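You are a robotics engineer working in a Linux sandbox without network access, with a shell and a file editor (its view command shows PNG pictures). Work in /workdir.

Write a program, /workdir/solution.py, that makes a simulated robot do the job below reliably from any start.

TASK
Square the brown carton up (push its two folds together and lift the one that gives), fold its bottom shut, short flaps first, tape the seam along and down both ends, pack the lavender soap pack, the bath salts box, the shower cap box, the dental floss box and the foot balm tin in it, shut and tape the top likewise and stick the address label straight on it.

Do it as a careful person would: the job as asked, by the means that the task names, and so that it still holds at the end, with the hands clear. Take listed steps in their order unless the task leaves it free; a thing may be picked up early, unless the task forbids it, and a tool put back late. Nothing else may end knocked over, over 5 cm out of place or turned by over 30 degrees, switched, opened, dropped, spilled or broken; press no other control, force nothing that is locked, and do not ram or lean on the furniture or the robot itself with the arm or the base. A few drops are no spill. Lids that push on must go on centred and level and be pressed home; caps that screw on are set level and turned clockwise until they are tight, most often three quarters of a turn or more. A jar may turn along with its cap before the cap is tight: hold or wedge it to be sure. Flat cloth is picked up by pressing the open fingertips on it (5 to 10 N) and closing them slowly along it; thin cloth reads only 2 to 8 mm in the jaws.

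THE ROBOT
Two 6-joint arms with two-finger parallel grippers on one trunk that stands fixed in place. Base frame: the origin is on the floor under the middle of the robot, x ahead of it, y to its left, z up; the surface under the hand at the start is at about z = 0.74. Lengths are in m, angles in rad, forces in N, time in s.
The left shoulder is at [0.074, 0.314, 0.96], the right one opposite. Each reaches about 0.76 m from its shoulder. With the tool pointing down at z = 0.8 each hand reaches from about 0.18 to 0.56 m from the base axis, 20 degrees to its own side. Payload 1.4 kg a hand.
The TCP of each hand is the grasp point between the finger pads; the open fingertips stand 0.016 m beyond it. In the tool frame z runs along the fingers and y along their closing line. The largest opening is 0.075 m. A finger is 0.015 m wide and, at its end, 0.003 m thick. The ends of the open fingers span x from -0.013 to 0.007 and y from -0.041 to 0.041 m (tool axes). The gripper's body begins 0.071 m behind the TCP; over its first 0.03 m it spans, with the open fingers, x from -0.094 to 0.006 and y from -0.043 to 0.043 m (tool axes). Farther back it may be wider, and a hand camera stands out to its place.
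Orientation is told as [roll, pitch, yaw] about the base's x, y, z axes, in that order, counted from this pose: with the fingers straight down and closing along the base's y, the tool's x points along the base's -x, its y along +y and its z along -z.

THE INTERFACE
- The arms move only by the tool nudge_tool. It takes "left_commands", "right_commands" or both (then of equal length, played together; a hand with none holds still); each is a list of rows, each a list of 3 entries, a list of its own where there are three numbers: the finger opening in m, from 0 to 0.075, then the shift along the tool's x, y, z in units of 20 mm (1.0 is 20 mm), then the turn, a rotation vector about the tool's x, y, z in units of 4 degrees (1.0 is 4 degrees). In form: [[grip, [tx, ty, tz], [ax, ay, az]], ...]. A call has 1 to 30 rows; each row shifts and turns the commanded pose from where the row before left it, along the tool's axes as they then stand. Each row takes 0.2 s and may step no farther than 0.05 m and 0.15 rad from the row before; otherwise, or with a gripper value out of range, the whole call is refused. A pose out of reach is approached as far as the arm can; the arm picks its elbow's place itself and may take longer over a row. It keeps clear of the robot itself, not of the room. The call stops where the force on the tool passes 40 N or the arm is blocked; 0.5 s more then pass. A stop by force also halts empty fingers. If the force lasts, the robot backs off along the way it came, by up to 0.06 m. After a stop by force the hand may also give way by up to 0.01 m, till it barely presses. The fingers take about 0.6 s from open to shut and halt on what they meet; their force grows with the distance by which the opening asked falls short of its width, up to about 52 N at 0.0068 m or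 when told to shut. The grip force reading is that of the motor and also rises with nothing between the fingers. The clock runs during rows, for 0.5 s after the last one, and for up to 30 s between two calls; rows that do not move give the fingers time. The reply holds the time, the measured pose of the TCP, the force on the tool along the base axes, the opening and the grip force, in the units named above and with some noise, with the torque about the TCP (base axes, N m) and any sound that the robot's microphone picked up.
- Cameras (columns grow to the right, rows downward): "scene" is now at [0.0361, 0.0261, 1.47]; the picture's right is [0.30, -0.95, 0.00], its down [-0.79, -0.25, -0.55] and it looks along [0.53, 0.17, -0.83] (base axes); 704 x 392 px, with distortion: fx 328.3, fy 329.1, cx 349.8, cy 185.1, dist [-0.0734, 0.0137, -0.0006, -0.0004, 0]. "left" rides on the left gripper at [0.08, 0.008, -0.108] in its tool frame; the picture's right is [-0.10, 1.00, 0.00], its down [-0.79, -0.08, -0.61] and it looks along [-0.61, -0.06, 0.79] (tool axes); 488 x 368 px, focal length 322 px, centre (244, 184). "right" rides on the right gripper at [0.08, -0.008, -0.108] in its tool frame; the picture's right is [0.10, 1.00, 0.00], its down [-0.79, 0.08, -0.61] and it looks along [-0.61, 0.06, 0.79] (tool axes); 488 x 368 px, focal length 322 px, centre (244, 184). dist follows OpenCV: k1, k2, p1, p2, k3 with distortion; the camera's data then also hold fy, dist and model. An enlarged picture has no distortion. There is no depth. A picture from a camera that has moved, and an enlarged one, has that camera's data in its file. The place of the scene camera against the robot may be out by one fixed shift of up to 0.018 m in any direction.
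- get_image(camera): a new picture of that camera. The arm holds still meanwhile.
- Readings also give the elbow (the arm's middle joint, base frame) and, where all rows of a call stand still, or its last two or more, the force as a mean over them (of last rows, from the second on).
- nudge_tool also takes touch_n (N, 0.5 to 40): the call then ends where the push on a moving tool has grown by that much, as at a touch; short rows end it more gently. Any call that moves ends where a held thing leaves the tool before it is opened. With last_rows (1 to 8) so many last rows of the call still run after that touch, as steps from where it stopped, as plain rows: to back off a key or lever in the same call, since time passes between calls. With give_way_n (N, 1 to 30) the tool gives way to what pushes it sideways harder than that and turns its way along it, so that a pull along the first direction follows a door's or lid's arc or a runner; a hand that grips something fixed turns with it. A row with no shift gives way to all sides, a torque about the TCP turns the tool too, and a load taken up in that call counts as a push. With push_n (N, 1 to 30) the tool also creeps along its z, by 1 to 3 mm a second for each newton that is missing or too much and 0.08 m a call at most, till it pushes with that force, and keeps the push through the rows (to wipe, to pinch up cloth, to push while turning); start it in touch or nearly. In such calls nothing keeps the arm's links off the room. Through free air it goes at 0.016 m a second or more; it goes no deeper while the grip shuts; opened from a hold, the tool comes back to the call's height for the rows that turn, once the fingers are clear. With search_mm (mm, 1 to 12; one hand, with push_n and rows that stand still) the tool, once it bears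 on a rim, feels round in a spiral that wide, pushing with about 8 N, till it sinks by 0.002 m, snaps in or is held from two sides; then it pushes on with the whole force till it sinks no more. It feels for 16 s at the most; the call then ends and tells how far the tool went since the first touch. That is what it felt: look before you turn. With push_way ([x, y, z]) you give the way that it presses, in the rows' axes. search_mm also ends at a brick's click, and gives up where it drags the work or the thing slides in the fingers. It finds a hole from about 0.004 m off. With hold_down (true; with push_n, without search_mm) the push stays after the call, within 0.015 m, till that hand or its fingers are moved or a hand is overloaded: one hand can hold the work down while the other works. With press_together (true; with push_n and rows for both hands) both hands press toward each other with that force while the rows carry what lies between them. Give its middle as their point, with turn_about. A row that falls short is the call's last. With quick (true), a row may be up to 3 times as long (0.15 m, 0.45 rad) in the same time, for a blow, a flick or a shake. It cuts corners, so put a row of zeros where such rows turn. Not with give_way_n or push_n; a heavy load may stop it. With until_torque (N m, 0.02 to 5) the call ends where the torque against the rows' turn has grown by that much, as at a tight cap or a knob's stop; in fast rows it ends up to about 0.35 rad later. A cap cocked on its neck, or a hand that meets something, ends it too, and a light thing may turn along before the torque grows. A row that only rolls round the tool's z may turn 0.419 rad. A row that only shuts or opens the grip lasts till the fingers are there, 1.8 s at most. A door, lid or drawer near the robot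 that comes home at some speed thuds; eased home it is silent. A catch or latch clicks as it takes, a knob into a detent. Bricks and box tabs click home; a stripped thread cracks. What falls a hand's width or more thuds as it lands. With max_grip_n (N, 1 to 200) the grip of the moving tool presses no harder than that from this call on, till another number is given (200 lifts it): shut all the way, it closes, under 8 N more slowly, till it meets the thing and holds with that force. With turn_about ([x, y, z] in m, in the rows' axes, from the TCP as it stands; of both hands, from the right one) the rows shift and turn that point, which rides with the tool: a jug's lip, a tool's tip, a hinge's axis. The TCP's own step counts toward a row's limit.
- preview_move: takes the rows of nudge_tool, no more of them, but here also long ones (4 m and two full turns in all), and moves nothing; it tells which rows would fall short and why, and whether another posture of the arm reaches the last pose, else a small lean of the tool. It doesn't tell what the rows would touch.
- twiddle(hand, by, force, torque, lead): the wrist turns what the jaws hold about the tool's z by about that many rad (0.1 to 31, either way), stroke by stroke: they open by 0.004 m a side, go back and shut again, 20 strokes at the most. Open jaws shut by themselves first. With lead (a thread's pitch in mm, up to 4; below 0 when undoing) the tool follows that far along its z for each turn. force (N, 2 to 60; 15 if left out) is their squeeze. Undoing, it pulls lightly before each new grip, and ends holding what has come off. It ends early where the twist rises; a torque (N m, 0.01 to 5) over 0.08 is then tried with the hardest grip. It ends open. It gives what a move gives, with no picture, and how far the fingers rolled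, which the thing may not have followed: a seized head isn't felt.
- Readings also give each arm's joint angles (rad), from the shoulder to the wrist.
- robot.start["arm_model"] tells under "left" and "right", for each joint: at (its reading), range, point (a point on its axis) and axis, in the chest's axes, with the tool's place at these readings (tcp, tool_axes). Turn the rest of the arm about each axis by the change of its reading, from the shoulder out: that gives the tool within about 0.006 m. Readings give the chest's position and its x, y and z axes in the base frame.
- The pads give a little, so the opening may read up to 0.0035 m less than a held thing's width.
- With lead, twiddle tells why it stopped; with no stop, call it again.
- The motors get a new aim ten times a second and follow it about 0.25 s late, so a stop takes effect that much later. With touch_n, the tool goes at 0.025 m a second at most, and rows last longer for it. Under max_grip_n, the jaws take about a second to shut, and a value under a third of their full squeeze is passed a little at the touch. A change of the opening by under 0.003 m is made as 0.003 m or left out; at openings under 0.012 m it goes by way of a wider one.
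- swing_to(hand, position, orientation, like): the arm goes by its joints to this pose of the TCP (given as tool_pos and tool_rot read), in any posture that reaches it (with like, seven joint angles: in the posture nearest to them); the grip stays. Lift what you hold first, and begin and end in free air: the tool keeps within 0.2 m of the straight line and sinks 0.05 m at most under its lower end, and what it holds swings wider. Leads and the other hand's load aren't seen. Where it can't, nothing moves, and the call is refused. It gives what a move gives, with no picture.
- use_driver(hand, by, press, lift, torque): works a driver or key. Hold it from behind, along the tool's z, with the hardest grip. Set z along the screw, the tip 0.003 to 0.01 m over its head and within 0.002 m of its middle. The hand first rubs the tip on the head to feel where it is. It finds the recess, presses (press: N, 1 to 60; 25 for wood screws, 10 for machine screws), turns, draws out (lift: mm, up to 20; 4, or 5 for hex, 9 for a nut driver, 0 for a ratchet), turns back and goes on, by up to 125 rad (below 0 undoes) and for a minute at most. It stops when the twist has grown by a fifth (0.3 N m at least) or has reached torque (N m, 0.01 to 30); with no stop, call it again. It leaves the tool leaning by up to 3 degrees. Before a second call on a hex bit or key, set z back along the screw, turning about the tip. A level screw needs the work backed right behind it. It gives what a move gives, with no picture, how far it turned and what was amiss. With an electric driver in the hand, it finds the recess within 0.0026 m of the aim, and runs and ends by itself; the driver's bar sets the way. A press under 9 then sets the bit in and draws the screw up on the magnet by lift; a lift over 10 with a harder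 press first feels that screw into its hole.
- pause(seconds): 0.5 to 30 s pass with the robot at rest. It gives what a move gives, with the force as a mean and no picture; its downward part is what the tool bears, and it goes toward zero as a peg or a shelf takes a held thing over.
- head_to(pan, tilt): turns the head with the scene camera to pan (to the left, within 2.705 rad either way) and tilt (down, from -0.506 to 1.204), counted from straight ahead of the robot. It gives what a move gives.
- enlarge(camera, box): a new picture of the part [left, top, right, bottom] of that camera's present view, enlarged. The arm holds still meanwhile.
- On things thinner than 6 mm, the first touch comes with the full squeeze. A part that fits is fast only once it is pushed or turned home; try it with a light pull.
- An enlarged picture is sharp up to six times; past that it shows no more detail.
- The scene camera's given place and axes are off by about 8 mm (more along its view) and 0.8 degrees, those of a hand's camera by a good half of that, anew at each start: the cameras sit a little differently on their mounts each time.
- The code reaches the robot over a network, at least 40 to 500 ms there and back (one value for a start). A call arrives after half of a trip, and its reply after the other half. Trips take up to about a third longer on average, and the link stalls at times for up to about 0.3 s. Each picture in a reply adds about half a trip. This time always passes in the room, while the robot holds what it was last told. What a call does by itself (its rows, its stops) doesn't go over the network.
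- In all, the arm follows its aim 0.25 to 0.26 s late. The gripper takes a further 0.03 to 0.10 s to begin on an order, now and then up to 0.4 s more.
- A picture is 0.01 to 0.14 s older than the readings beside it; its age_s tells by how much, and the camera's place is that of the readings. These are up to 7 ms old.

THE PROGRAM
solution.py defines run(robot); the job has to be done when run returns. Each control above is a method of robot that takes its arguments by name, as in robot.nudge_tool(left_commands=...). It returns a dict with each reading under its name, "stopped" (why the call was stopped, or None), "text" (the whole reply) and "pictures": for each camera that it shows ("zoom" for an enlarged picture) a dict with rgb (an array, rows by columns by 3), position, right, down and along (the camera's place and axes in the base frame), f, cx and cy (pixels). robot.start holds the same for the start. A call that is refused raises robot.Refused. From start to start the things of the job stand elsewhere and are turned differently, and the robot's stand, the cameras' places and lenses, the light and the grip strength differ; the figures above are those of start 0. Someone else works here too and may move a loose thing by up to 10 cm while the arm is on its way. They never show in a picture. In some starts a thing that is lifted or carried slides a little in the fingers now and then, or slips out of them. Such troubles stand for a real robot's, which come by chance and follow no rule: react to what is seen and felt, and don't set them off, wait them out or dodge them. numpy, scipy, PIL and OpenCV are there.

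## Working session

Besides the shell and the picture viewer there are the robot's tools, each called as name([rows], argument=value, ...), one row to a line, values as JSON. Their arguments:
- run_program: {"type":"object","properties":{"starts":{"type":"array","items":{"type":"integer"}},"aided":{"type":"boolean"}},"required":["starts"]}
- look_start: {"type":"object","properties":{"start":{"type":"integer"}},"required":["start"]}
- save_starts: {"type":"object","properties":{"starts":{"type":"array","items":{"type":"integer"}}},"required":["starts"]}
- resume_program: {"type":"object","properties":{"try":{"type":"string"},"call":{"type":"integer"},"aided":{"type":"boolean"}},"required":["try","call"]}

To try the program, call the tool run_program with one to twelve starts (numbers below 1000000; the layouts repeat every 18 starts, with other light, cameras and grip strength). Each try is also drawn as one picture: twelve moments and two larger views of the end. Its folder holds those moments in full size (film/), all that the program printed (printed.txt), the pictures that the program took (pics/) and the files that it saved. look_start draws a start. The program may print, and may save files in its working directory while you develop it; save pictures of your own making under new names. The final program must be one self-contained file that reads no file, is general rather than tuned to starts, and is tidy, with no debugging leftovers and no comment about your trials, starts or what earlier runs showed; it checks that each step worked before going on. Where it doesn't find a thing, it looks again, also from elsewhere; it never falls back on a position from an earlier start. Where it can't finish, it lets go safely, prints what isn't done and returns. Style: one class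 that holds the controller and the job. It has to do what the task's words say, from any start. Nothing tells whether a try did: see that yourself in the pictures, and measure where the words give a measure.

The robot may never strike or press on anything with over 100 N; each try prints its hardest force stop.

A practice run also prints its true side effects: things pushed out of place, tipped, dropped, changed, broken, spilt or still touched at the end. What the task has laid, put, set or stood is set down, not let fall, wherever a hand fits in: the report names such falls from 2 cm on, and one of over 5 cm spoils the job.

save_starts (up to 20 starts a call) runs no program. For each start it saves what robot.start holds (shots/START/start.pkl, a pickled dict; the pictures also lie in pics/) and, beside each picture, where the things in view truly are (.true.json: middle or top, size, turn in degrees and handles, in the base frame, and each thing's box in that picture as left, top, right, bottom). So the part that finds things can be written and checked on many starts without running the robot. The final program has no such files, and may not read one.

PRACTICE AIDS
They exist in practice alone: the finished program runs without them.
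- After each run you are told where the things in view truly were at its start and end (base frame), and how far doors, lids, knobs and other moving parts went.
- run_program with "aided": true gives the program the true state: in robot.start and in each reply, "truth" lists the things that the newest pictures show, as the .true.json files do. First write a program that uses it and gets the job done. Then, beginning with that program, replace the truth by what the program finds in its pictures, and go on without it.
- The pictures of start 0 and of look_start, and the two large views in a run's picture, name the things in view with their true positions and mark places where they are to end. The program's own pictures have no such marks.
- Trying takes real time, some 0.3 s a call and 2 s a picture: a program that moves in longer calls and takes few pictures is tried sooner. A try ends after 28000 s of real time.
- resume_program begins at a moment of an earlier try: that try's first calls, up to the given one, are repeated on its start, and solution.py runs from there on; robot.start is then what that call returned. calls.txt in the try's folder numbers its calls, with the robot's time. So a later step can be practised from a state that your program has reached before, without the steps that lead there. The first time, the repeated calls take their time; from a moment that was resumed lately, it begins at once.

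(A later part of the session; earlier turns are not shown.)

```bash
cd /workdir && ls && wc -l src/*.py e.py && cat e.py && cat mk.sh
```

```text
__pycache__
an.py
cal.py
cal2.py
dev.py
dry.py
e.py
e2.py
g.py
lib.py
mk.sh
mont.py
pics
plot.py
runs
shots
show.sh
solution.py
src
src_old
start0
t.py
top.py
v
vis.py
  404 src/a_head.py
  223 src/b_motion.py
  161 src/c_vision.py
  164 src/d_square.py
  149 src/e_fold.py
   33 src/f_tape.py
   57 src/x_dev.py
   20 e.py
 1211 total
RP=apply(inv(TAPING),ROLLER)
def gunsteps(s,S,keys,step=.008):
    out=[]
    for a,b in zip(keys,keys[1:]):
        a,b=vec(*a),vec(*b);n=int(np.ceil(max(np.linalg.norm(b[:2]-a[:2])/step,abs(b[2]-a[2])/4,np.abs(b[3:]-a[3:]).max()/1.5,1)))
        for k in range(1,n+1):
            x,z,phi,fx,fz=a+(b-a)*k/n
            out+=s.steps('right',[gun_at(S,x,z,phi)@TAPING],0,np.r_[S[:3,:3]@(fx,0,fz),RP])
    return out
def gunrep(s,S,tag,w=.13):
    G=s.tool('right')@inv(TAPING);p=apply(G,ROLLER);L=inv(S)@G
    if w: s.scene_picture(p,w)
    print(tag,r1(apply(inv(S),p)),'phi',round(np.arctan2(-L[2,0],L[0,0])/DEG),'ax',r1(L[[0,2],2],1/DEG),'F',r1(s.force('right',RP)@S[:3,:3],1),'L',r1(apply(inv(S),s.tip('left'))),r1(s.force('left')@S[:3,:3],1),s.angles(),(s.state['stopped'] or '')[:80],s.state.get('text','').partition('sound')[2][:80])
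def run(robot):
    s=resume(robot);s.edge=.18
    s.fold_long_flaps();s.dsave('long')
    if s.truth('brown carton front bottom flap')['now']<35 and 'Dry' not in str(robot): return
    s.room['carton']=s.panels()
    s.park('left')
    spot=s.turning_place();s.take_gun(CARRYING);s.lay_gun(spot,CARRYING);s.take_gun(TAPING);s.rep('gun');s.dsave('gun')
#!/bin/bash
# mk.sh e.py [run tag]  : with run+tag embeds that saved state and prints the call to resume from
cd /workdir; cat src/[a-w]_*.py src/x_dev.py "$1" > solution.py
if [ -n "$2" ]; then python3 - "$2" "$3" <<'PY'
import sys,glob,base64,pickle,re
d=glob.glob('/workdir/runs/'+sys.argv[1]+'*')[0];f=glob.glob(d+'/**/'+sys.argv[2]+'.pkl',recursive=True)[0];b=open(f,'rb').read()
open('/workdir/solution.py','a').write('\nSTATE=%r\n'%base64.b64encode(b))
c=pickle.loads(b)['_clock'];print(d,c,[l.strip()[:70] for l in open(d+'/calls.txt') if 'pause' in l and any(abs(float(x)-c)<.8 for x in re.findall(r'\d+\.\d+',l))])
PY
fi
python3 -m py_compile solution.py
```

```bash
cd /workdir && cat src/a_head.py
```

```text
import cv2
import numpy as np
from scipy.optimize import least_squares
from scipy.spatial.transform import Rotation

X, Y, Z = np.eye(3)
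DEG = np.pi / 180
TABLE = 0.74
SIDE = {'left': 1, 'right': -1}
HANDS = tuple(SIDE)
OTHER = {'left': 'right', 'right': 'left'}
DOWN = np.diag([-1.0, 1.0, -1.0])

# Arm: link lengths, joint ranges, joint stiffness and the lead that overcomes each joint's friction.
UPPER_ARM, FOREARM, FOREARM_BEND = 0.264, np.hypot(0.245, 0.06), np.arctan2(0.06, 0.245)
WRIST_DROP, WRIST_TO_TCP = 0.074, np.array([0.044, 0.0, 0.1663])
Q_MIN = np.array([-2.583, -1.536, 0.035, -1.536, 0.035, -2.059])
Q_MAX = np.array([3.019, 2.059, 3.054, 1.536, 3.107, 2.059])
STIFFNESS = np.array([80.0, 80.0, 80.0, 10.0, 10.0, 10.0])
FRICTION_LEAD = np.array([0.005, 0.012, 0.009, 0.010, 0.007, 0.006])
TIP, OPEN = 0.016, 0.075

# Balls (x, y, z, radius) that fill the palm and one finger, in tool axes.
PALM = np.array([(-.044, 0, -.135, .033), (-.044, 0, -.105, .033), (-.075, 0, -.092, .02),
                 (.08, 0, -.114, .02), (.05, 0, -.116, .008), (.02, 0, -.116, .008)]
                + [(x, y, -.072, .015) for x in (-.009, -.032, -.056, -.079) for y in (-.029, .029)])
FINGER = np.array([(x, .011, -.054, .013) for x in (-.009, -.032, -.056, -.079)]
                  + [(-.007, .008, -.033, .01), (-.026, .008, -.033, .01), (-.045, .007, -.033, .009),
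                     (-.005, .003, -.014, .007), (-.018, .003, -.014, .007), (-.031, .003, -.016, .007),
                     (-.003, .002, 0, .005), (-.015, .002, 0, .005), (-.003, .001, .012, .004)])
FINGERTIPS = np.r_[35:41, 48:54]


class Trouble(Exception):
    """A step of the job did not work."""


# Geometry. Nearly all of it also works on arrays of points, angles and poses.

def vec(*values):
    return np.stack(np.broadcast_arrays(*values), -1).astype(float)


def unit(v):
    return np.asarray(v, float) / np.linalg.norm(v, axis=-1, keepdims=True)


def from_rotvec(w):
    return Rotation.from_rotvec(np.reshape(w, (-1, 3))).as_matrix().reshape(np.shape(w) + (3,))


def rotvec(R):
    return Rotation.from_matrix(R.reshape(-1, 3, 3)).as_rotvec().reshape(R.shape[:-1])


def wrap(angle, period=360):
    return (angle + period / 2) % period - period / 2


def pose(p=(0, 0, 0), R=np.eye(3)):
    T = np.zeros(np.broadcast_shapes(np.shape(p)[:-1], R.shape[:-2]) + (4, 4))
    T[..., :3, :3], T[..., :3, 3], T[..., 3, 3] = R, p, 1
    return T


def moved(x, y, z):
    return pose(vec(x, y, z))


def spun(axis, degrees):
    return pose(R=from_rotvec(np.multiply.outer(degrees, axis) * DEG))


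def flat_pose(x, y, yaw, z=TABLE):
    return moved(x, y, z) @ spun(Z, yaw)


def place(T):
    return T[..., :3, 3]


def yaw_of(T):
    return np.arctan2(T[..., 1, 0], T[..., 0, 0]) / DEG


def inv(T):
    return np.linalg.inv(T)


def apply(T, points):
    points = np.asarray(points, float)
    return points @ np.swapaxes(T[..., :3, :3], -1, -2) + (place(T) if points.ndim == 1 else place(T)[..., None, :])


def raised(T, height):
    return moved(0, 0, height) @ T


def leaning(azimuth, tilt, spin=0):
    """A tool pose with the fingertips at the origin, leaning from straight down toward an azimuth."""
    return spun(Z, azimuth) @ spun(-Y, tilt) @ pose(R=DOWN) @ spun(-Z, spin) @ moved(0, 0, -TIP)


def between(start, end, share):
    share = np.asarray(share, float)[..., None]
    w = rotvec((inv(start) @ end)[..., :3, :3])
    return pose(place(start) + share * (place(end) - place(start)), start[..., :3, :3] @ from_rotvec(share * w))


def line(start, end, step=0.02, turn_step=0.1):
    """Poses along the straight way from start to end, without start."""
    change = inv(start) @ end
    count = np.ceil(max(np.linalg.norm(place(change)) / step, np.linalg.norm(rotvec(change[:3, :3])) / turn_step, 1))
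    return between(start, end, np.arange(1, count + 1) / count)


def joined(*ways):
    """One way (..., poses, 4, 4) out of several, one after the other."""
    ways = [way[None] if way.ndim == 2 else way for way in ways]
    front = np.broadcast_shapes(*(way.shape[:-3] for way in ways))
    return np.concatenate([np.broadcast_to(way, front + way.shape[-3:]) for way in ways], -3)


def chain(hand, q):
    """Points on the joint axes, the axes, the TCP and the tool axes for joint angles (..., 6)."""
    side, q = SIDE[hand], np.asarray(q, float)
    q0, q1, q2, q3, q4, q5 = (q[..., i, None] for i in range(6))
    out = np.cos(q0) * X - side * np.sin(q0) * Y
    across = np.cross(Z, out)

    def risen(angle):
        return np.sin(angle) * out + np.cos(angle) * Z

    base = vec(0.06, 0.3 * side, 0.96) + 0 * out
    shoulder = base + 0.02 * out
    elbow = shoulder + UPPER_ARM * risen(q1)
    knuckle = elbow + FOREARM * risen(q1 + q2 - FOREARM_BEND)
    up, ahead = risen(q1 + q2 + q3 - np.pi), risen(q1 + q2 + q3 - np.pi / 2)
    wrist = knuckle - WRIST_DROP * up
    yaw, roll = side * (q4 - np.pi / 2), side * q5
    back = np.cos(yaw) * up - np.sin(yaw) * across
    beside = np.cos(yaw) * across + np.sin(yaw) * up
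    R = np.stack([-np.cos(roll) * ahead - np.sin(roll) * beside,
                  np.cos(roll) * beside - np.sin(roll) * ahead, -back], -1)
    points = np.stack([base, shoulder, elbow, knuckle, wrist, wrist], -2)
    axes = np.stack([-side * Z + 0 * out, across, across, across, side * ahead, side * back], -2)
    return points, axes, wrist + R @ WRIST_TO_TCP, R


def forward(hand, q):
    return pose(*chain(hand, q)[2:])


def inverse(hand, T):
    """Joint angles for tool poses (..., 4, 4) and their least margin to a limit (below 0: out of reach)."""
    side, R = SIDE[hand], T[..., :3, :3]
    d = T[..., :3, 3] - R @ WRIST_TO_TCP - vec(0.06, 0.3 * side, 0.96)
    azimuth = np.arctan2(d[..., 1], d[..., 0])
    out = np.cos(azimuth)[..., None] * X + np.sin(azimuth)[..., None] * Y
    across = np.cross(Z, out)
    back = -R[..., 2]
    pitch = np.arctan2((back * out).sum(-1), back[..., 2])
    yaw = -np.arcsin(np.clip((back * across).sum(-1), -1, 1))
    roll = np.arctan2(-(R[..., 0] * across).sum(-1), (R[..., 1] * across).sum(-1))
    r = np.hypot(d[..., 0], d[..., 1]) - 0.02 + WRIST_DROP * np.sin(pitch)
    z = d[..., 2] + WRIST_DROP * np.cos(pitch)
    cosine = (r * r + z * z - UPPER_ARM ** 2 - FOREARM ** 2) / (2 * UPPER_ARM * FOREARM)
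    bend = np.arccos(np.clip(cosine, -1, 1))
    q1 = np.arctan2(r, z) - np.arctan2(FOREARM * np.sin(bend), UPPER_ARM + FOREARM * np.cos(bend))
    q2 = bend + FOREARM_BEND
    wrist = wrap(pitch - q1 - q2 + np.pi, 2 * np.pi)
    q = np.stack([-side * azimuth, q1, q2, wrist, np.pi / 2 + side * yaw, side * roll], -1)
    margin = np.minimum(np.minimum(q - Q_MIN, Q_MAX - q).min(-1), bend - 0.25)
    return q, margin - np.maximum(np.abs(cosine) - 1, 0)


def bend_for(hand, q, push):
    """How far the joints give under a push: a force, then its place on the tool, then a moment."""
    if push is None:
        return 0
    points, axes, tcp, R = chain(hand, q)
    at = tcp + R @ (Z * TIP if len(push) == 3 else push[3:6])
    torques = np.cross(axes, at[..., None, :] - points) @ push[:3]
    return (torques + (axes @ push[6:] if len(push) == 9 else 0)) / STIFFNESS


def arm_balls(hand, q, opening, extra=None):
    """Centres (..., n, 3) and radii of the balls that fill an arm and what it holds."""
    points, axes, tcp, R = chain(hand, q)
    shoulder, elbow, knuckle, wrist = (points[..., i, :] for i in range(1, 5))
    along = unit(knuckle - elbow)
    above = np.cos(FOREARM_BEND) * np.cross(along, axes[..., 2, :]) + np.sin(FOREARM_BEND) * along
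    root, ahead = elbow + 0.06 * above, axes[..., 4, :] * SIDE[hand]
    balls = [(shoulder + (elbow - shoulder) * t, .045) for t in (.3, .55, .8, 1)]
    balls += [(root + (knuckle - root) * t, r)
              for t, r in ((.1, .048), (.3, .043), (.5, .04), (.7, .037), (.85, .037), (1, .042))]
    balls += [(wrist + .062 * ahead, .042), (wrist + .05 * ahead + .04 * unit(knuckle - wrist), .04),
              (wrist, .036), (wrist + .03 * ahead, .036)]
    finger = FINGER + vec(0, opening / 2, 0, 0)
    local = np.vstack([PALM, finger, finger * vec(1, -1, 1, 1)] + ([] if extra is None else [extra]))
    centres = tcp[..., None, :] + local[:, :3] @ np.swapaxes(R, -1, -2)
    return (np.concatenate([np.stack([c for c, _ in balls], -2), centres], -2),
            np.r_[[r for _, r in balls], local[:, 3]])


def ball_gap(centres, radii, others, sizes):
    squares = ((centres ** 2).sum(-1)[..., None] + (others ** 2).sum(-1)[..., None, :]
               - 2 * centres @ np.swapaxes(others, -1, -2))
    return (np.sqrt(np.maximum(squares, 0)) - radii[:, None] - sizes).min((-1, -2))


def block(low, high, T=np.eye(4)):
    """An obstacle: the pose of its middle and its half sizes."""
    low, high = vec(*low), vec(*high)
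    return T @ pose((low + high) / 2), (high - low) / 2


def block_distance(obstacle, points):
    T, half = obstacle
    beyond = np.abs((points - place(T)[..., None, :]) @ T[..., :3, :3]) - half
    return np.linalg.norm(np.maximum(beyond, 0), axis=-1) + np.minimum(beyond.max(-1), 0)


CORNERS = np.array([(x, y, z) for x in (-1, 1) for y in (-1, 1) for z in (-1, 1)], float)

# Carton: inner length and width, card thickness, and for long and short flaps the hinge's distance from the middle.
# Its frame lies in its middle: x along the long walls, z toward the end that is worked on.
# The shear is the angle between the front wall and the left one: 2 degrees when flat, 90 when square.
LENGTH, WIDTH, CARD, FLAP = 0.22, 0.15, 0.0035, 0.076
HINGE, SLOT, FLAT = (0.0503, 0.0461), 0.003, 2.0
OVERBEND = 135.0
TOUCH, FOLD_FORCE = 0.057, (6.0, 3.7)
FRONT, RIGHT, BACK, LEFT = range(4)
UPPER, LOWER = range(2)


def wall_frame(shear, wall):
    """The middle of a wall's inner face: x along the wall, y inward."""
    if wall % 2:
        return spun(Z, 90 * wall - 90) @ moved(LENGTH / 2, 0, 0) @ spun(Z, shear)
    return spun(Z, 90 * wall) @ pose(-WIDTH / 2 * vec(np.cos(shear * DEG), np.sin(shear * DEG), 0))


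def flap_frame(shear, wall, angle, end=UPPER):
    """The middle of a flap's hinge: x along it, z toward the flap's edge. The angle counts inward."""
    return wall_frame(shear, wall) @ spun(Y, 180 * end) @ moved(0, -CARD / 2, HINGE[wall % 2]) @ spun(-X, angle)


def carton_panels(shear, flaps=np.zeros((2, 4))):
    """The four walls, the upper flaps and the lower flaps as blocks."""
    halves = [LENGTH / 2, WIDTH / 2] * 2
    walls = [block((-half - 0.001, -CARD, -HINGE[i % 2]), (half + 0.001, 0, HINGE[i % 2]), wall_frame(shear, i))
             for i, half in enumerate(halves)]
    return walls + [block((SLOT - half, -CARD / 2, 0), (half - SLOT, CARD / 2, FLAP),
                          flap_frame(shear, i, flaps[end][i], end))
                    for end in (UPPER, LOWER) for i, half in enumerate(halves)]


def standing(x, y, yaw, tilt=90.0, lift=0.0):
    """The carton's frame when it stands on its lower flaps, or, while flat, leans at a tilt from the table."""
    height = (HINGE[0] + FLAP) * np.sin(tilt * DEG) + (CARD + WIDTH / 2 * np.sin(FLAT * DEG)) * np.cos(tilt * DEG)
    return flat_pose(x, y, yaw, TABLE + height + lift) @ spun(X, 90 - tilt)


def lying(x, y, yaw):
    return standing(x, y, yaw, 0.0)


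def carton_points(carton, shear):
    """Points spread over the walls and the straight flaps."""
    grid = vec(np.linspace(-0.5, 0.25, 4)[:, None], 0, vec(-0.126, -0.05, 0.05, 0.126)).reshape(-1, 3)
    return np.concatenate([apply(carton @ wall_frame(shear, wall), grid * ((LENGTH, WIDTH)[wall % 2], 0, 1))
                           for wall in range(4)], -2)


def glide(keys, counts):
    """Values that go straight from each key (a list of numbers) to the next, in so many steps."""
    keys = [vec(*key) for key in keys]
    keys = [key[None] if key.ndim == 1 else key for key in keys]
    parts = [a + (b - a) * np.arange(1, n + 1)[:, None] / n for a, b, n in zip(keys, keys[1:], counts)]
    return np.moveaxis(np.concatenate(parts, -2), -1, 0)


def flap_grip(along, depth, side, skew):
    """The tool in a flap's frame, with the fingertips so deep over its edge. side's sign puts the camera."""
    return moved(along, 0, FLAP - depth) @ leaning(90 + 90 * np.sign(side), skew)


def placed(T, blocks):
    return [(T @ B, half) for B, half in blocks]


# Tape gun, lying on its side: x along the handle toward the head, z up from the table.
ROLL, ROLL_RADIUS = vec(0.036, 0.008, 0.031), 0.054
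ROLLER, ROLLER_RADIUS = vec(0.1415, -0.0505, 0.031), 0.012
HANDLE_Y, HANDLE_WIDTH = -0.0178, 0.022
GUN_BLOCKS = [block((-.1535, -.029, 0), (-.03, -.007, .047)), block((-.018, -.046, 0), (.09, .062, .058)),
              block((.09, -.0625, 0), (.1535, -.015, .058))]
GUN_BALLS = np.array([(x, HANDLE_Y, .029, .02) for x in (-.138, -.11, -.08, -.05)]
                     + [(.036 + .04 * np.cos(a), .008 + .04 * np.sin(a), z, .018)
                        for a in np.arange(10) * np.pi / 5 for z in (.014, .044)]
                     + [(x, y, z, .014) for x, y in ((.1415, -.0505), (.11, -.036)) for z in (.012, .031, .048)])
# The hand takes the gun one way to move it on the table, and the other way round to tape with it.
CARRYING = moved(-0.062, HANDLE_Y, 0.007) @ leaning(0, 20)
TAPING = moved(-0.036, HANDLE_Y, 0.007) @ leaning(0, 15, 180)


def gun_at(seam, x, z, pitch):
    """The gun with its roller's axis at x, z in the seam's plane and its head pitched down."""
    return seam @ moved(x, 0, z) @ spun(Y, pitch) @ spun(X, 90) @ pose(-ROLLER)


def camera_pose(picture):
    axes = Rotation.from_matrix(np.column_stack([picture[k] for k in ('right', 'down', 'along')])).as_matrix()
    return pose(picture['position'], axes)


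def project(picture, points):
    """Pixels (0 is the middle of the first one) of points in the base frame."""
    p = apply(inv(picture['pose']), points)
    x, y = (p[..., i] / np.maximum(p[..., 2], 0.01) for i in (0, 1))
    return np.stack([picture['cx'] + picture['f'] * x, picture['cy'] + picture['f'] * y], -1) - 0.5


def rays(picture, pixels):
    d = (np.asarray(pixels, float) + 0.5 - (picture['cx'], picture['cy'])) / picture['f']
    return unit(np.concatenate([d, np.ones_like(d[..., :1])], -1) @ picture['pose'][:3, :3].T)


def on_level(picture, pixels, z):
    d, eye = rays(picture, pixels), picture['pose'][:3, 3]
    return eye + d * (z - eye[2]) / d[..., 2:]


def sample(image, pixels):
    pixels = np.asarray(pixels, np.float32)
    return cv2.remap(image, pixels[..., 0], pixels[..., 1], cv2.INTER_LINEAR, borderMode=cv2.BORDER_CONSTANT)


def silhouette(picture, blocks, scale=1):
    mask = np.zeros(np.array(picture['rgb'].shape[:2]) * scale, np.uint8)
    for T, half in blocks:
        corners = (project(picture, apply(T, CORNERS * half)) + 0.5) * scale - 0.5
        cv2.fillConvexPoly(mask, cv2.convexHull(np.clip(corners * 8, -1e6, 1e6).astype(np.int32)), 255, shift=3)
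    return mask


def outline(picture, blocks, spacing=0.008):
    """Points on the outline of some blocks: the block's number, the point in it, and the outward way in the picture."""
    numbers, points, normals, pixels = [], [], [], []
    for number, (T, half) in enumerate(blocks):
        eye = apply(inv(T), picture['pose'][:3, 3])
        for axis in np.flatnonzero(half > 0.005):
            b, c = (axis + 1) % 3, (axis + 2) % 3
            for sb, sc in ((1, 1), (1, -1), (-1, 1), (-1, -1)):
                if (sb * eye[b] > half[b]) == (sc * eye[c] > half[c]):
                    continue
                local = np.zeros((int(2 * half[axis] / spacing) + 1, 3))
                local[:, axis] = np.linspace(0.003 - half[axis], half[axis] - 0.003, len(local))
                local[:, b], local[:, c] = sb * half[b], sc * half[c]
                at = project(picture, apply(T, local))
                way = unit(at[-1] - at[0] + 1e-9)
                normal = vec(way[1], -way[0])
                normal *= np.sign(normal @ (at.mean(0) - project(picture, T[:3, 3])))
                numbers += [number] * len(local)
                points += list(local)
                normals += [normal] * len(local)
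                pixels += list(at)
    numbers, points, normals, pixels = map(np.array, (numbers, points, normals, pixels))
    beyond = pixels[:, None] + normals[:, None] * vec(1.0, 2.5, 4.5)[:, None]
    keep = sample(silhouette(picture, blocks, 2), beyond * 2 + 0.5).max(1) < 128
    return numbers[keep], points[keep], normals[keep], pixels[keep]


def card_map(rgb):
    """How much each pixel looks like brown card, from 0 to 1."""
    r, g, b = np.moveaxis(cv2.GaussianBlur(rgb, (0, 0), 0.6), -1, 0)
    total = r + g + b + 6
    warmth = (r - b) / total
    hue = (g - b) / np.maximum(r - b, 1)
    return (np.clip((warmth - 0.05) / 0.07, 0, 1) * np.clip((0.36 - warmth) / 0.05, 0, 1)
            * np.clip((0.33 - np.abs(hue - 0.55)) / 0.1, 0, 1)).astype(np.float32)


def find_edges(picture, pixels, normals, reach):
    """Looks along the normals for the place where card ends. Gives the offsets and which of them count."""
    along = np.arange(-reach - 4, reach + 4.01, 0.5)
    sideways = normals[:, ::-1] * (1, -1)
    grid = pixels[:, None] + normals[:, None] * along[:, None]
    card = sum(sample(picture['card'], grid + k * sideways[:, None]) for k in (-1.5, 0, 1.5)) / 3
    clear = sample(picture['clear'], grid)
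    total, hidden = np.cumsum(card, 1), np.cumsum(clear < 0.99, 1)
    score = (2 * total[:, 8:-8] - total[:, :-16] - total[:, 16:]) / 8
    score *= hidden[:, 16:] == hidden[:, :-16]
    best = (score - 0.3 * np.abs(along[8:-8]) / (reach + 2)).argmax(1)
    rows = np.arange(len(best))
    offset = along[8:-8][best] + 0.25
    near = pixels[:, None] + normals[:, None] * (offset[:, None] + np.arange(-3, 3.01, 0.5))[..., None]
    warm = sum(sample(picture['warm'], near + k * sideways[:, None]) for k in (-1.5, 0, 1.5))
    drop = np.maximum(warm[:, :-1] - warm[:, 1:], 0) ** 2
    offset += drop @ np.arange(-2.75, 3, 0.5) / (drop.sum(1) + 1e-6)
    return offset, score[rows, best] > 0.5
```

```bash
cd /workdir && cat src/b_motion.py src/e_fold.py
```

```text
class Packer:
    """Controls the two arms and does the packing job."""

    def __init__(self, robot):
        self.robot = robot
        self.state = dict(robot.start)
        self.random = np.random.default_rng(0)
        self.room = {'robot': [block((-.2, -.41, .855), (.15, .41, .895)), block((-.1, -.05, .89), (.05, .05, 1.55))],
                     'table': [block((-1, -2, 0), (2, 2, TABLE))]}
        self.opening = {hand: self.state[hand + '_grip_width'] for hand in HANDS}
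        self.held, self.load = dict.fromkeys(HANDS), dict.fromkeys(HANDS)
        self.errors = {'scene': np.zeros(6), 'left': np.zeros(12), 'right': np.zeros(12)}
        self.mounts = {hand: inv(self.read_pose(hand)) @ camera_pose(self.state['pictures'][hand]) for hand in HANDS}
        self.aim, self.command, self.lead = {}, {}, {hand: np.zeros(6) for hand in HANDS}
        for hand in HANDS:
            self.restart(hand)

    # ---------------------------------------------------------------- arm control

    def read_pose(self, hand):
        axes = Rotation.from_euler('xyz', self.state[hand + '_tool_rot']).as_matrix() @ DOWN
        return pose(self.state[hand + '_tool_pos'], axes)

    def joint_error(self, hand):
        """How far the links truly stand from what the motors read: fixed offsets and the first joint's play."""
        return self.errors[hand][:6] - vec(0.6 * self.lead[hand][0], 0, 0, 0, 0, 0)

    def joints(self, hand):
        return inverse(hand, self.read_pose(hand))[0] + self.joint_error(hand)

    def tool(self, hand):
        return forward(hand, self.joints(hand))

    def tip(self, hand):
        return apply(self.tool(hand), Z * TIP)

    def aimed(self, hand):
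        return forward(hand, self.aim[hand])

    def force(self, hand, point=Z * TIP):
        """The force on a point of the tool, from how far each joint is bent away from its command."""
        q = inverse(hand, self.read_pose(hand))[0]
        points, axes, tcp, R = chain(hand, q)
        bent = q - inverse(hand, self.command[hand])[0] + self.lead[hand] + bend_for(hand, q, self.load[hand])
        levers = np.cross(axes, tcp + R @ point - points) / (STIFFNESS * FRICTION_LEAD)[:, None]
        return np.linalg.lstsq(levers, bent / FRICTION_LEAD, rcond=None)[0]

    def restart(self, hand):
        """Takes the measured pose as the commanded one, as the robot does after a stop."""
        self.command[hand] = self.read_pose(hand)
        self.aim[hand], self.lead[hand] = self.joints(hand), np.zeros(6)

    def rows_for(self, hand, steps):
        """Rows for steps of (joint angles, opening, force to push with), with friction and load fed forward."""
        rows = []
        for q, opening, push in steps:
            change = q - self.aim[hand]
            self.lead[hand] = np.clip(self.lead[hand] + 6 * change, -FRICTION_LEAD, FRICTION_LEAD)
            bend = bend_for(hand, q, push) + bend_for(hand, q, self.load[hand])
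            motors = q - self.joint_error(hand) + self.lead[hand] + bend
            goal = forward(hand, np.clip(motors, Q_MIN + 0.01, Q_MAX - 0.01))
            parts = []
            for T in line(self.command[hand], goal, 0.049, 0.148):
                step = inv(self.command[hand]) @ T
                parts.append([float(opening), (step[:3, 3] / 0.02).tolist(),
                              (rotvec(step[:3, :3]) / (4 * DEG)).tolist()])
                self.command[hand] = T
            rows.append(parts)
            self.aim[hand], self.opening[hand] = q, opening
        return rows

    def play(self, steps, **options):
        """Plays joint steps for one hand or both together. Tells whether it went through without a stop."""
        count = max(map(len, steps.values()))
        parts = {hand: self.rows_for(hand, s + s[-1:] * (count - len(s))) for hand, s in steps.items()}
        self.dcheck()
        rows = {hand: [] for hand in steps}
        for k in range(count):
            longest = max(len(parts[hand][k]) for hand in steps)
            for hand in steps:
                part = parts[hand][k]
                rows[hand] += part + [[part[-1][0], [0, 0, 0], [0, 0, 0]]] * (longest - len(part))
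        for first in range(0, max(map(len, rows.values())), 30):
            commands = {hand + '_commands': r[first:first + 30] for hand, r in rows.items()}
            self.state.update(self.robot.nudge_tool(**commands, **options))
            if self.state['stopped']:
                for hand in HANDS:
                    self.restart(hand)
                return False
        return True

    def steps(self, hand, poses, opening=None, push=None):
        q, margin = inverse(hand, np.array(poses))
        if margin.min() < 0:
            raise Trouble(f'the {hand} hand cannot reach that far')
        pushes = push if np.ndim(push) == 2 else [push] * len(q)
        return [(one, self.opening[hand] if opening is None else opening, push) for one, push in zip(q, pushes)]

    def follow(self, hand, poses, opening=None, push=None, **options):
        return self.play({hand: self.steps(hand, poses, opening, push)}, **options)

    def grip(self, hand, opening, **options):
        self.follow(hand, [self.aimed(hand)] * 2, opening, **options)

    def move(self, hand, goal, step=0.02, opening=None, push=None, **options):
        """Moves one hand in a straight line."""
        return self.follow(hand, line(self.aimed(hand), goal, step), opening, push, **options)

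    # ---------------------------------------------------------------- way finding

    def clearance(self, hand, q, ignore=(), opening=None, other=True, more=()):
        """Least distance of the arm at joint angles (..., 6) from the room, from more blocks and from the other arm."""
        centres, radii = arm_balls(hand, q, self.opening[hand] if opening is None else opening, self.held[hand])
        least = np.full(centres.shape[:-2], 1.0)
        if 'tips' in ignore:
            centres, radii = np.delete(centres, FINGERTIPS, -2), np.delete(radii, FINGERTIPS)
        for name, blocks in {**self.room, 'more': more}.items():
            first = 4 if name == 'robot' else 0
            for obstacle in () if name in ignore else blocks:
                least = np.minimum(least, (block_distance(obstacle, centres[..., first:, :]) - radii[first:]).min(-1))
        least = np.minimum(least, ball_gap(centres[..., 14:, :], radii[14:], centres[..., :8, :], radii[:8]) + 0.01)
        if other is not False:
            mate = OTHER[hand]
            theirs = arm_balls(mate, self.aim[mate] if other is True else other, self.opening[mate], self.held[mate])
            least = np.minimum(least, ball_gap(centres, radii, *theirs) - 0.01)
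        return least

    def rate(self, hand, ways, ignore=('tips',), push=None, **options):
        """How much room each of some ways (..., poses, 4, 4) leaves: to obstacles, and to joint limits (a tenth)."""
        q, margin = inverse(hand, ways)
        room = np.minimum(margin / 10, self.clearance(hand, q, ignore, **options))
        if push is not None:
            q = q + bend_for(hand, q, push)
            limits = np.minimum(q - Q_MIN, Q_MAX - q).min(-1) / 10
            options['more'] = ()
            room = np.minimum(np.minimum(room, limits), self.clearance(hand, q, set(self.room) - {'robot'}, **options))
        return room.min(-1)

    def free_space(self, points, ignore=()):
        """How far points (..., poses, n, 3) stay from the things on the table."""
        return np.min([block_distance(obstacle, points).min((-1, -2)) for name, blocks in self.room.items()
                       for obstacle in blocks if name != 'table' and name not in ignore], 0)

    def search(self, rating, ranges, count=200, rounds=6):
        """The numbers within their ranges that rate best, and that rate: random trials, ever nearer to the best."""
        low, high = np.array(ranges, float).T
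        kept, rates = np.empty((0, len(low))), np.empty(0)
        for k in range(-3, rounds):
            fresh = self.random.uniform(low, high, (count, len(low)))
            if k >= 0:
                scatter = self.random.normal(size=fresh.shape) * (high - low) * 0.15 * 0.1 ** (k / rounds)
                fresh = np.clip(self.random.choice(kept, count) + scatter, low, high)
            kept, rates = np.vstack([kept, fresh]), np.r_[rates, rating(*fresh.T[..., None])]
            best = np.argsort(-rates)[:count // 10]
            kept, rates = kept[best], rates[best]
        return kept[0], rates[0]

    def plan(self, hand, goal, ignore=(), gap=0.025):
        """A way through joint space that keeps clear of everything (two trees grown toward each other)."""
        start = self.aim[hand]
        ends = np.array([start, goal])
        end_gaps = np.minimum(self.clearance(hand, ends, ignore), gap) - 0.002
        weights = vec(1, 1, 0.8, 0.5, 0.4, 0.3)

        def free(a, b):
            count = int(np.abs((b - a) * weights).max() / 0.02) + 2
            q = np.linspace(a, b, count)
            away = np.abs((q[:, None] - ends) * weights).max(-1)
            needed = np.minimum((end_gaps + 0.08 * away).min(-1), gap)
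            return all((self.clearance(hand, q[i::3], ignore) >= needed[i::3]).all() for i in range(min(3, count)))

        if free(start, goal):
            return [start, goal]
        trees = [([start], [None]), ([goal], [None])]
        low = np.maximum(ends.min(0) - 0.9, Q_MIN + vec(.1, .1, .5, .1, .1, .1))
        high = np.minimum(ends.max(0) + 0.9, Q_MAX - 0.1)

        def nearest(tree, q):
            return int(np.linalg.norm((np.array(tree[0]) - q) * weights, axis=1).argmin())

        def branch(tree, i):
            return [] if i is None else branch(tree, tree[1][i]) + [tree[0][i]]

        for attempt in range(3000):
            tree, mate = trees[attempt % 2], trees[1 - attempt % 2]
            wish = self.random.uniform(low, high)
            i = nearest(tree, wish)
            reach = wish - tree[0][i]
            new = tree[0][i] + reach * min(1, self.random.uniform(0.05, 0.4) / np.linalg.norm(reach * weights))
            if not free(tree[0][i], new):
                continue
            tree[0].append(new)
            tree[1].append(i)
            j = nearest(mate, new)
            if free(new, mate[0][j]):
                way = branch(tree, len(tree[0]) - 1) + branch(mate, j)[::-1]
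                way = way[::-1] if attempt % 2 else way
                for _ in range(25):
                    if len(way) > 2:
                        a, b = sorted(self.random.choice(len(way) - 1, 2, replace=False))
                        p, q = (way[k] + (way[k + 1] - way[k]) * self.random.random() for k in (a, b))
                        if free(p, q):
                            way = way[:a + 1] + [p, q] + way[b + 1:]
                return way
        raise Trouble(f'there is no free way for the {hand} arm')

    def travel(self, hand, goal, opening=None, ignore=(), pace=1.0):
        """Takes the hand to a pose through free air."""
        q, margin = inverse(hand, goal)
        if margin < 0:
            raise Trouble(f'the {hand} hand cannot reach that far')
        opening = self.opening[hand] if opening is None else opening
        self.opening[hand] = max(opening, self.opening[hand])
        way = self.plan(hand, q, ignore)
        fine = np.vstack([np.linspace(a, b, 40) for a, b in zip(way, way[1:])])
        _, _, tcp, R = chain(hand, fine)
        rows = np.r_[0, np.cumsum(np.maximum(np.linalg.norm(np.diff(tcp, axis=0), axis=1) / 0.04,
                                             np.linalg.norm(np.diff(R, axis=0), axis=(1, 2)) / 0.18))] / pace
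        marks = rows[-1] - np.r_[np.linspace(rows[-1], 1, int(rows[-1]) + 1)[1:], 0.4, 0.1, 0]
        path = np.column_stack([np.interp(marks, rows, column) for column in fine.T])
        if not self.play({hand: [(one, opening, None) for one in path]}):
            raise Trouble(f'the {hand} arm met something on its way')


    # ---------------------------------------------------------------- folding the flaps

    def facing_walls(self, first):
        """Two opposite walls, each for the hand on whose side it lies."""
        return dict(zip(HANDS, sorted((first, first + 2),
                                      key=lambda wall: -(self.carton @ wall_frame(self.shear, wall))[1, 3])))

    def flap(self, wall, angle):
        return self.carton @ flap_frame(self.shear, wall, angle)

    def reach_flaps(self, walls, benders, last_angle):
        """Brings the shut fingertips behind two opposite flaps: high up to bend one, low down to back the carton.

        Gives for each hand its pose as a function of the flap's angle.
        """
        rests = {hand: self.flaps[UPPER, wall] for hand, wall in walls.items()}
        sweeps = {hand: np.linspace(rests[hand], last_angle if hand in benders else rests[hand], 5) for hand in HANDS}
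        panels = self.panels()[:8]
        others = [panel for i, panel in enumerate(panels) if i - 4 not in walls.values()]

        def toucher(hand, azimuth, spin, first_tilt, last_tilt):
            def tool(angle, gap=0.0):
                tilt = first_tilt + (last_tilt - first_tilt) * np.clip((angle - last_angle + 65) / 65, 0, 1)
                point = self.flap(walls[hand], angle) @ moved(0, -0.006 - gap, TOUCH if hand in benders else 0.03)
                return pose(place(point)) @ leaning(azimuth, tilt) @ spun(Z, spin) @ moved(0, 0, 0.004)
            return tool

        def touchers(choice):
            return {hand: toucher(hand, *part) for hand, part in zip(HANDS, (choice[:4], choice[4:]))}

        def rating(*choice):
            tools, rooms = touchers(choice), []
            ways = {hand: tools[hand](sweeps[hand]) for hand in HANDS}
            for hand in HANDS:
                own = block((-0.1, 0.004, 0), (0.1, 0.005, FLAP), self.flap(walls[hand], sweeps[hand]))
                mate = inverse(OTHER[hand], ways[OTHER[hand]])[0]
                entry = tools[hand](sweeps[hand][0], 0.025) @ moved(0, 0, vec(0, -0.035))
                rooms += [self.rate(hand, ways[hand], opening=0, other=mate, more=others + [own]),
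                          self.rate(hand, entry, (), opening=0, other=False, more=panels)]
            return np.min(rooms, 0)

        self.play({hand: [(self.aim[hand], 0, None)] for hand in HANDS})
        choice, rate = self.search(rating, [(-180, 180), (-180, 180), (0, 50), (0, 45)] * 2, 300, 10)
        print('!fold', r1(choice, 1), r1([rate]))
        tools = touchers(choice)
        self.room['carton'] = self.panels()
        entries = {hand: joined(tools[hand](sweeps[hand][0], 0.025) @ moved(0, 0, vec(-0.035, -0.017)),
                                tools[hand](sweeps[hand][0], vec(0.025, 0.016, 0.008, 0.002))) for hand in HANDS}
        for hand in HANDS:
            self.travel(hand, entries[hand][0])
        del self.room['carton']
        self.play({hand: self.steps(hand, entries[hand]) for hand in HANDS})
        return tools

    def fold(self, first, benders, angle, seconds):
        """Bends one or both of two opposite flaps in to an angle, holds them till the creases set, and lets go."""
        walls, usual = self.facing_walls(first), FOLD_FORCE[first]
        tools = self.reach_flaps(walls, benders, angle)
        rests = {hand: self.flaps[UPPER, walls[hand]] for hand in benders}
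        now, effort = dict(rests), dict.fromkeys(benders, usual)

        def sweep(angles, sizes):
            steps = {}
            for hand in benders:
                pushes = self.flap(walls[hand], angles[hand])[:, :3, 1] * sizes[hand][:, None]
                steps[hand] = self.steps(hand, tools[hand](angles[hand]), push=pushes)
                if OTHER[hand] not in benders:
                    steps[OTHER[hand]] = [(self.aim[OTHER[hand]], 0, -push * (1, 1, 0)) for push in pushes]
            self.play(steps)

        for _ in range(10):
            angles = {hand: np.linspace(now[hand], min(now[hand] + 28, min(now.values()) + 45, angle), 6)[1:]
                      for hand in benders}
            sweep(angles, {hand: effort[hand] * np.clip((angles[hand] - rests[hand]) / 25, 0, 1) for hand in benders})
            for hand in benders:
                _, inward, up = apply(inv(self.flap(walls[hand], 0.0)), self.tip(hand))
                now[hand] = min(wrap(np.arctan2(inward, up) / DEG - 87) + 90, angle)
                felt = -self.force(hand) @ self.flap(walls[hand], now[hand])[:3, 1]
                effort[hand] = np.clip(felt, 0.7 * usual, 1.6 * usual)
            print(r1(list(now.values()),1),r1(list(effort.values()),1),end=' ')
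            if min(now.values()) > angle - 5:
                break
        self.robot.pause(seconds=seconds)
        self.rep('held',.2)
        rest = 0.68 * angle - 9
        sweep(dict.fromkeys(benders, np.linspace(angle, rest - 12, 10)),
              dict.fromkeys(benders, usual * np.linspace(0.6, -0.3, 10).clip(0)))
        lasts = {hand: rest - 12 if hand in benders else self.flaps[UPPER, walls[hand]] for hand in HANDS}
        self.play({hand: self.steps(hand, tools[hand](lasts[hand], 0.015) @ moved(0, 0, vec(0, -0.02, -0.04)))
                   for hand in HANDS})
        self.flaps[UPPER, [walls[hand] for hand in benders]] = rest
        self.survey([self.scene_picture(place(self.carton), 0.22)], (0.012, 0.012, 0), (0, 0, 5), 3,
                    [[6] * 4, [0] * 4], (30, 20, 12, 6, 3, 3))
        self.rep('let go',0)

    def crease(self, wall):
        """Grips a long flap and bends it in as far as the hand can, pressing the carton onto the table."""
        rest = self.flaps[UPPER, wall]
        others = [panel for i, panel in enumerate(self.panels()[:8]) if i != 4 + wall]

        def way(along, side, skew, angle, shares):
            return self.flap(wall, rest + (angle - rest) * shares) @ flap_grip(along, 0.027, side, skew)

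        def best(hand):
            def rating(*choice):
                poses = way(*choice, np.linspace(0, 1, 4))
                room = np.minimum(self.rate(hand, poses, (), -8 * Z, opening=0.004, other=False, more=others),
                                  self.rate(hand, poses[:, :3] @ moved(0, 0, -0.045), (), opening=0.03, other=False))
                return np.minimum(room, 0.006) * 1e4 + choice[3][:, 0] - 0.05 * np.abs(choice[2][:, 0])
            return self.search(rating, [(-0.085, 0.085), (-1, 1), (-70, 70), (40, 78)])

        plans = {hand: best(hand) for hand in HANDS}
        print('!crease', {h[0]: (r1(c[:1]), r1(c[1:], 1), round(r)) for h, (c, r) in plans.items()})
        hand = max(HANDS, key=lambda hand: plans[hand][1])
        choice = plans[hand][0]
        angle, start = choice[3], way(*choice, 0.0)
        self.room['carton'] = self.panels()
        self.park(OTHER[hand])
        self.travel(hand, start @ moved(0, 0, -0.05), 0.03)
        del self.room['carton']
        self.move(hand, start, 0.01)
        self.grip(hand, 0)
        self.rep('grip',0)
        hinge, axis = apply(inv(flap_grip(choice[0], 0.027, *choice[1:3])), (choice[0], 0, 0)), self.flap(wall, 0)[:3, 0]
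        shares = np.linspace(0, 1, 16)
        pushes = [np.r_[-8 * Z, hinge, -axis * min(share * 2, 0.4)] for share in shares]
        self.follow(hand, way(*choice, shares), push=np.array(pushes))
        self.robot.pause(seconds=6)
        self.rep('bent',.2)
        self.flaps[UPPER, wall] = 0.68 * angle - 9
        shares = np.linspace(1, (self.flaps[UPPER, wall] - rest) / (angle - rest), 8)
        self.follow(hand, way(*choice, shares), push=np.outer(np.linspace(0.7, 0, 8), np.r_[-8 * Z, 0, 0, 0, -axis * 0.4]) + np.r_[0, 0, 0, hinge, 0, 0, 0])
        self.grip(hand, 0.022)
        self.move(hand, self.aimed(hand) @ moved(0, 0, -0.045), 0.012)
        self.survey([self.scene_picture(place(self.carton), 0.22)], (0.012, 0.012, 0), (0, 0, 5), 3,
                    [[6] * 4, [0] * 4], (30, 20, 12, 6, 3, 3))
        self.rep('let go',0)

    def fold_long_flaps(self):
        self.crease(FRONT)
        self.crease(BACK)
        if self.flaps[UPPER, ::2].min() < 38:
            self.fold(FRONT, HANDS, 90, 10)

    def seam(self):
        """The middle of the upper seam: x along it, toward the end on the robot's right."""
        top = self.carton @ moved(0, 0, HINGE[0] + CARD / 2)
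        return top @ spun(Z, 180 * (top[1, 0] > 0))
```

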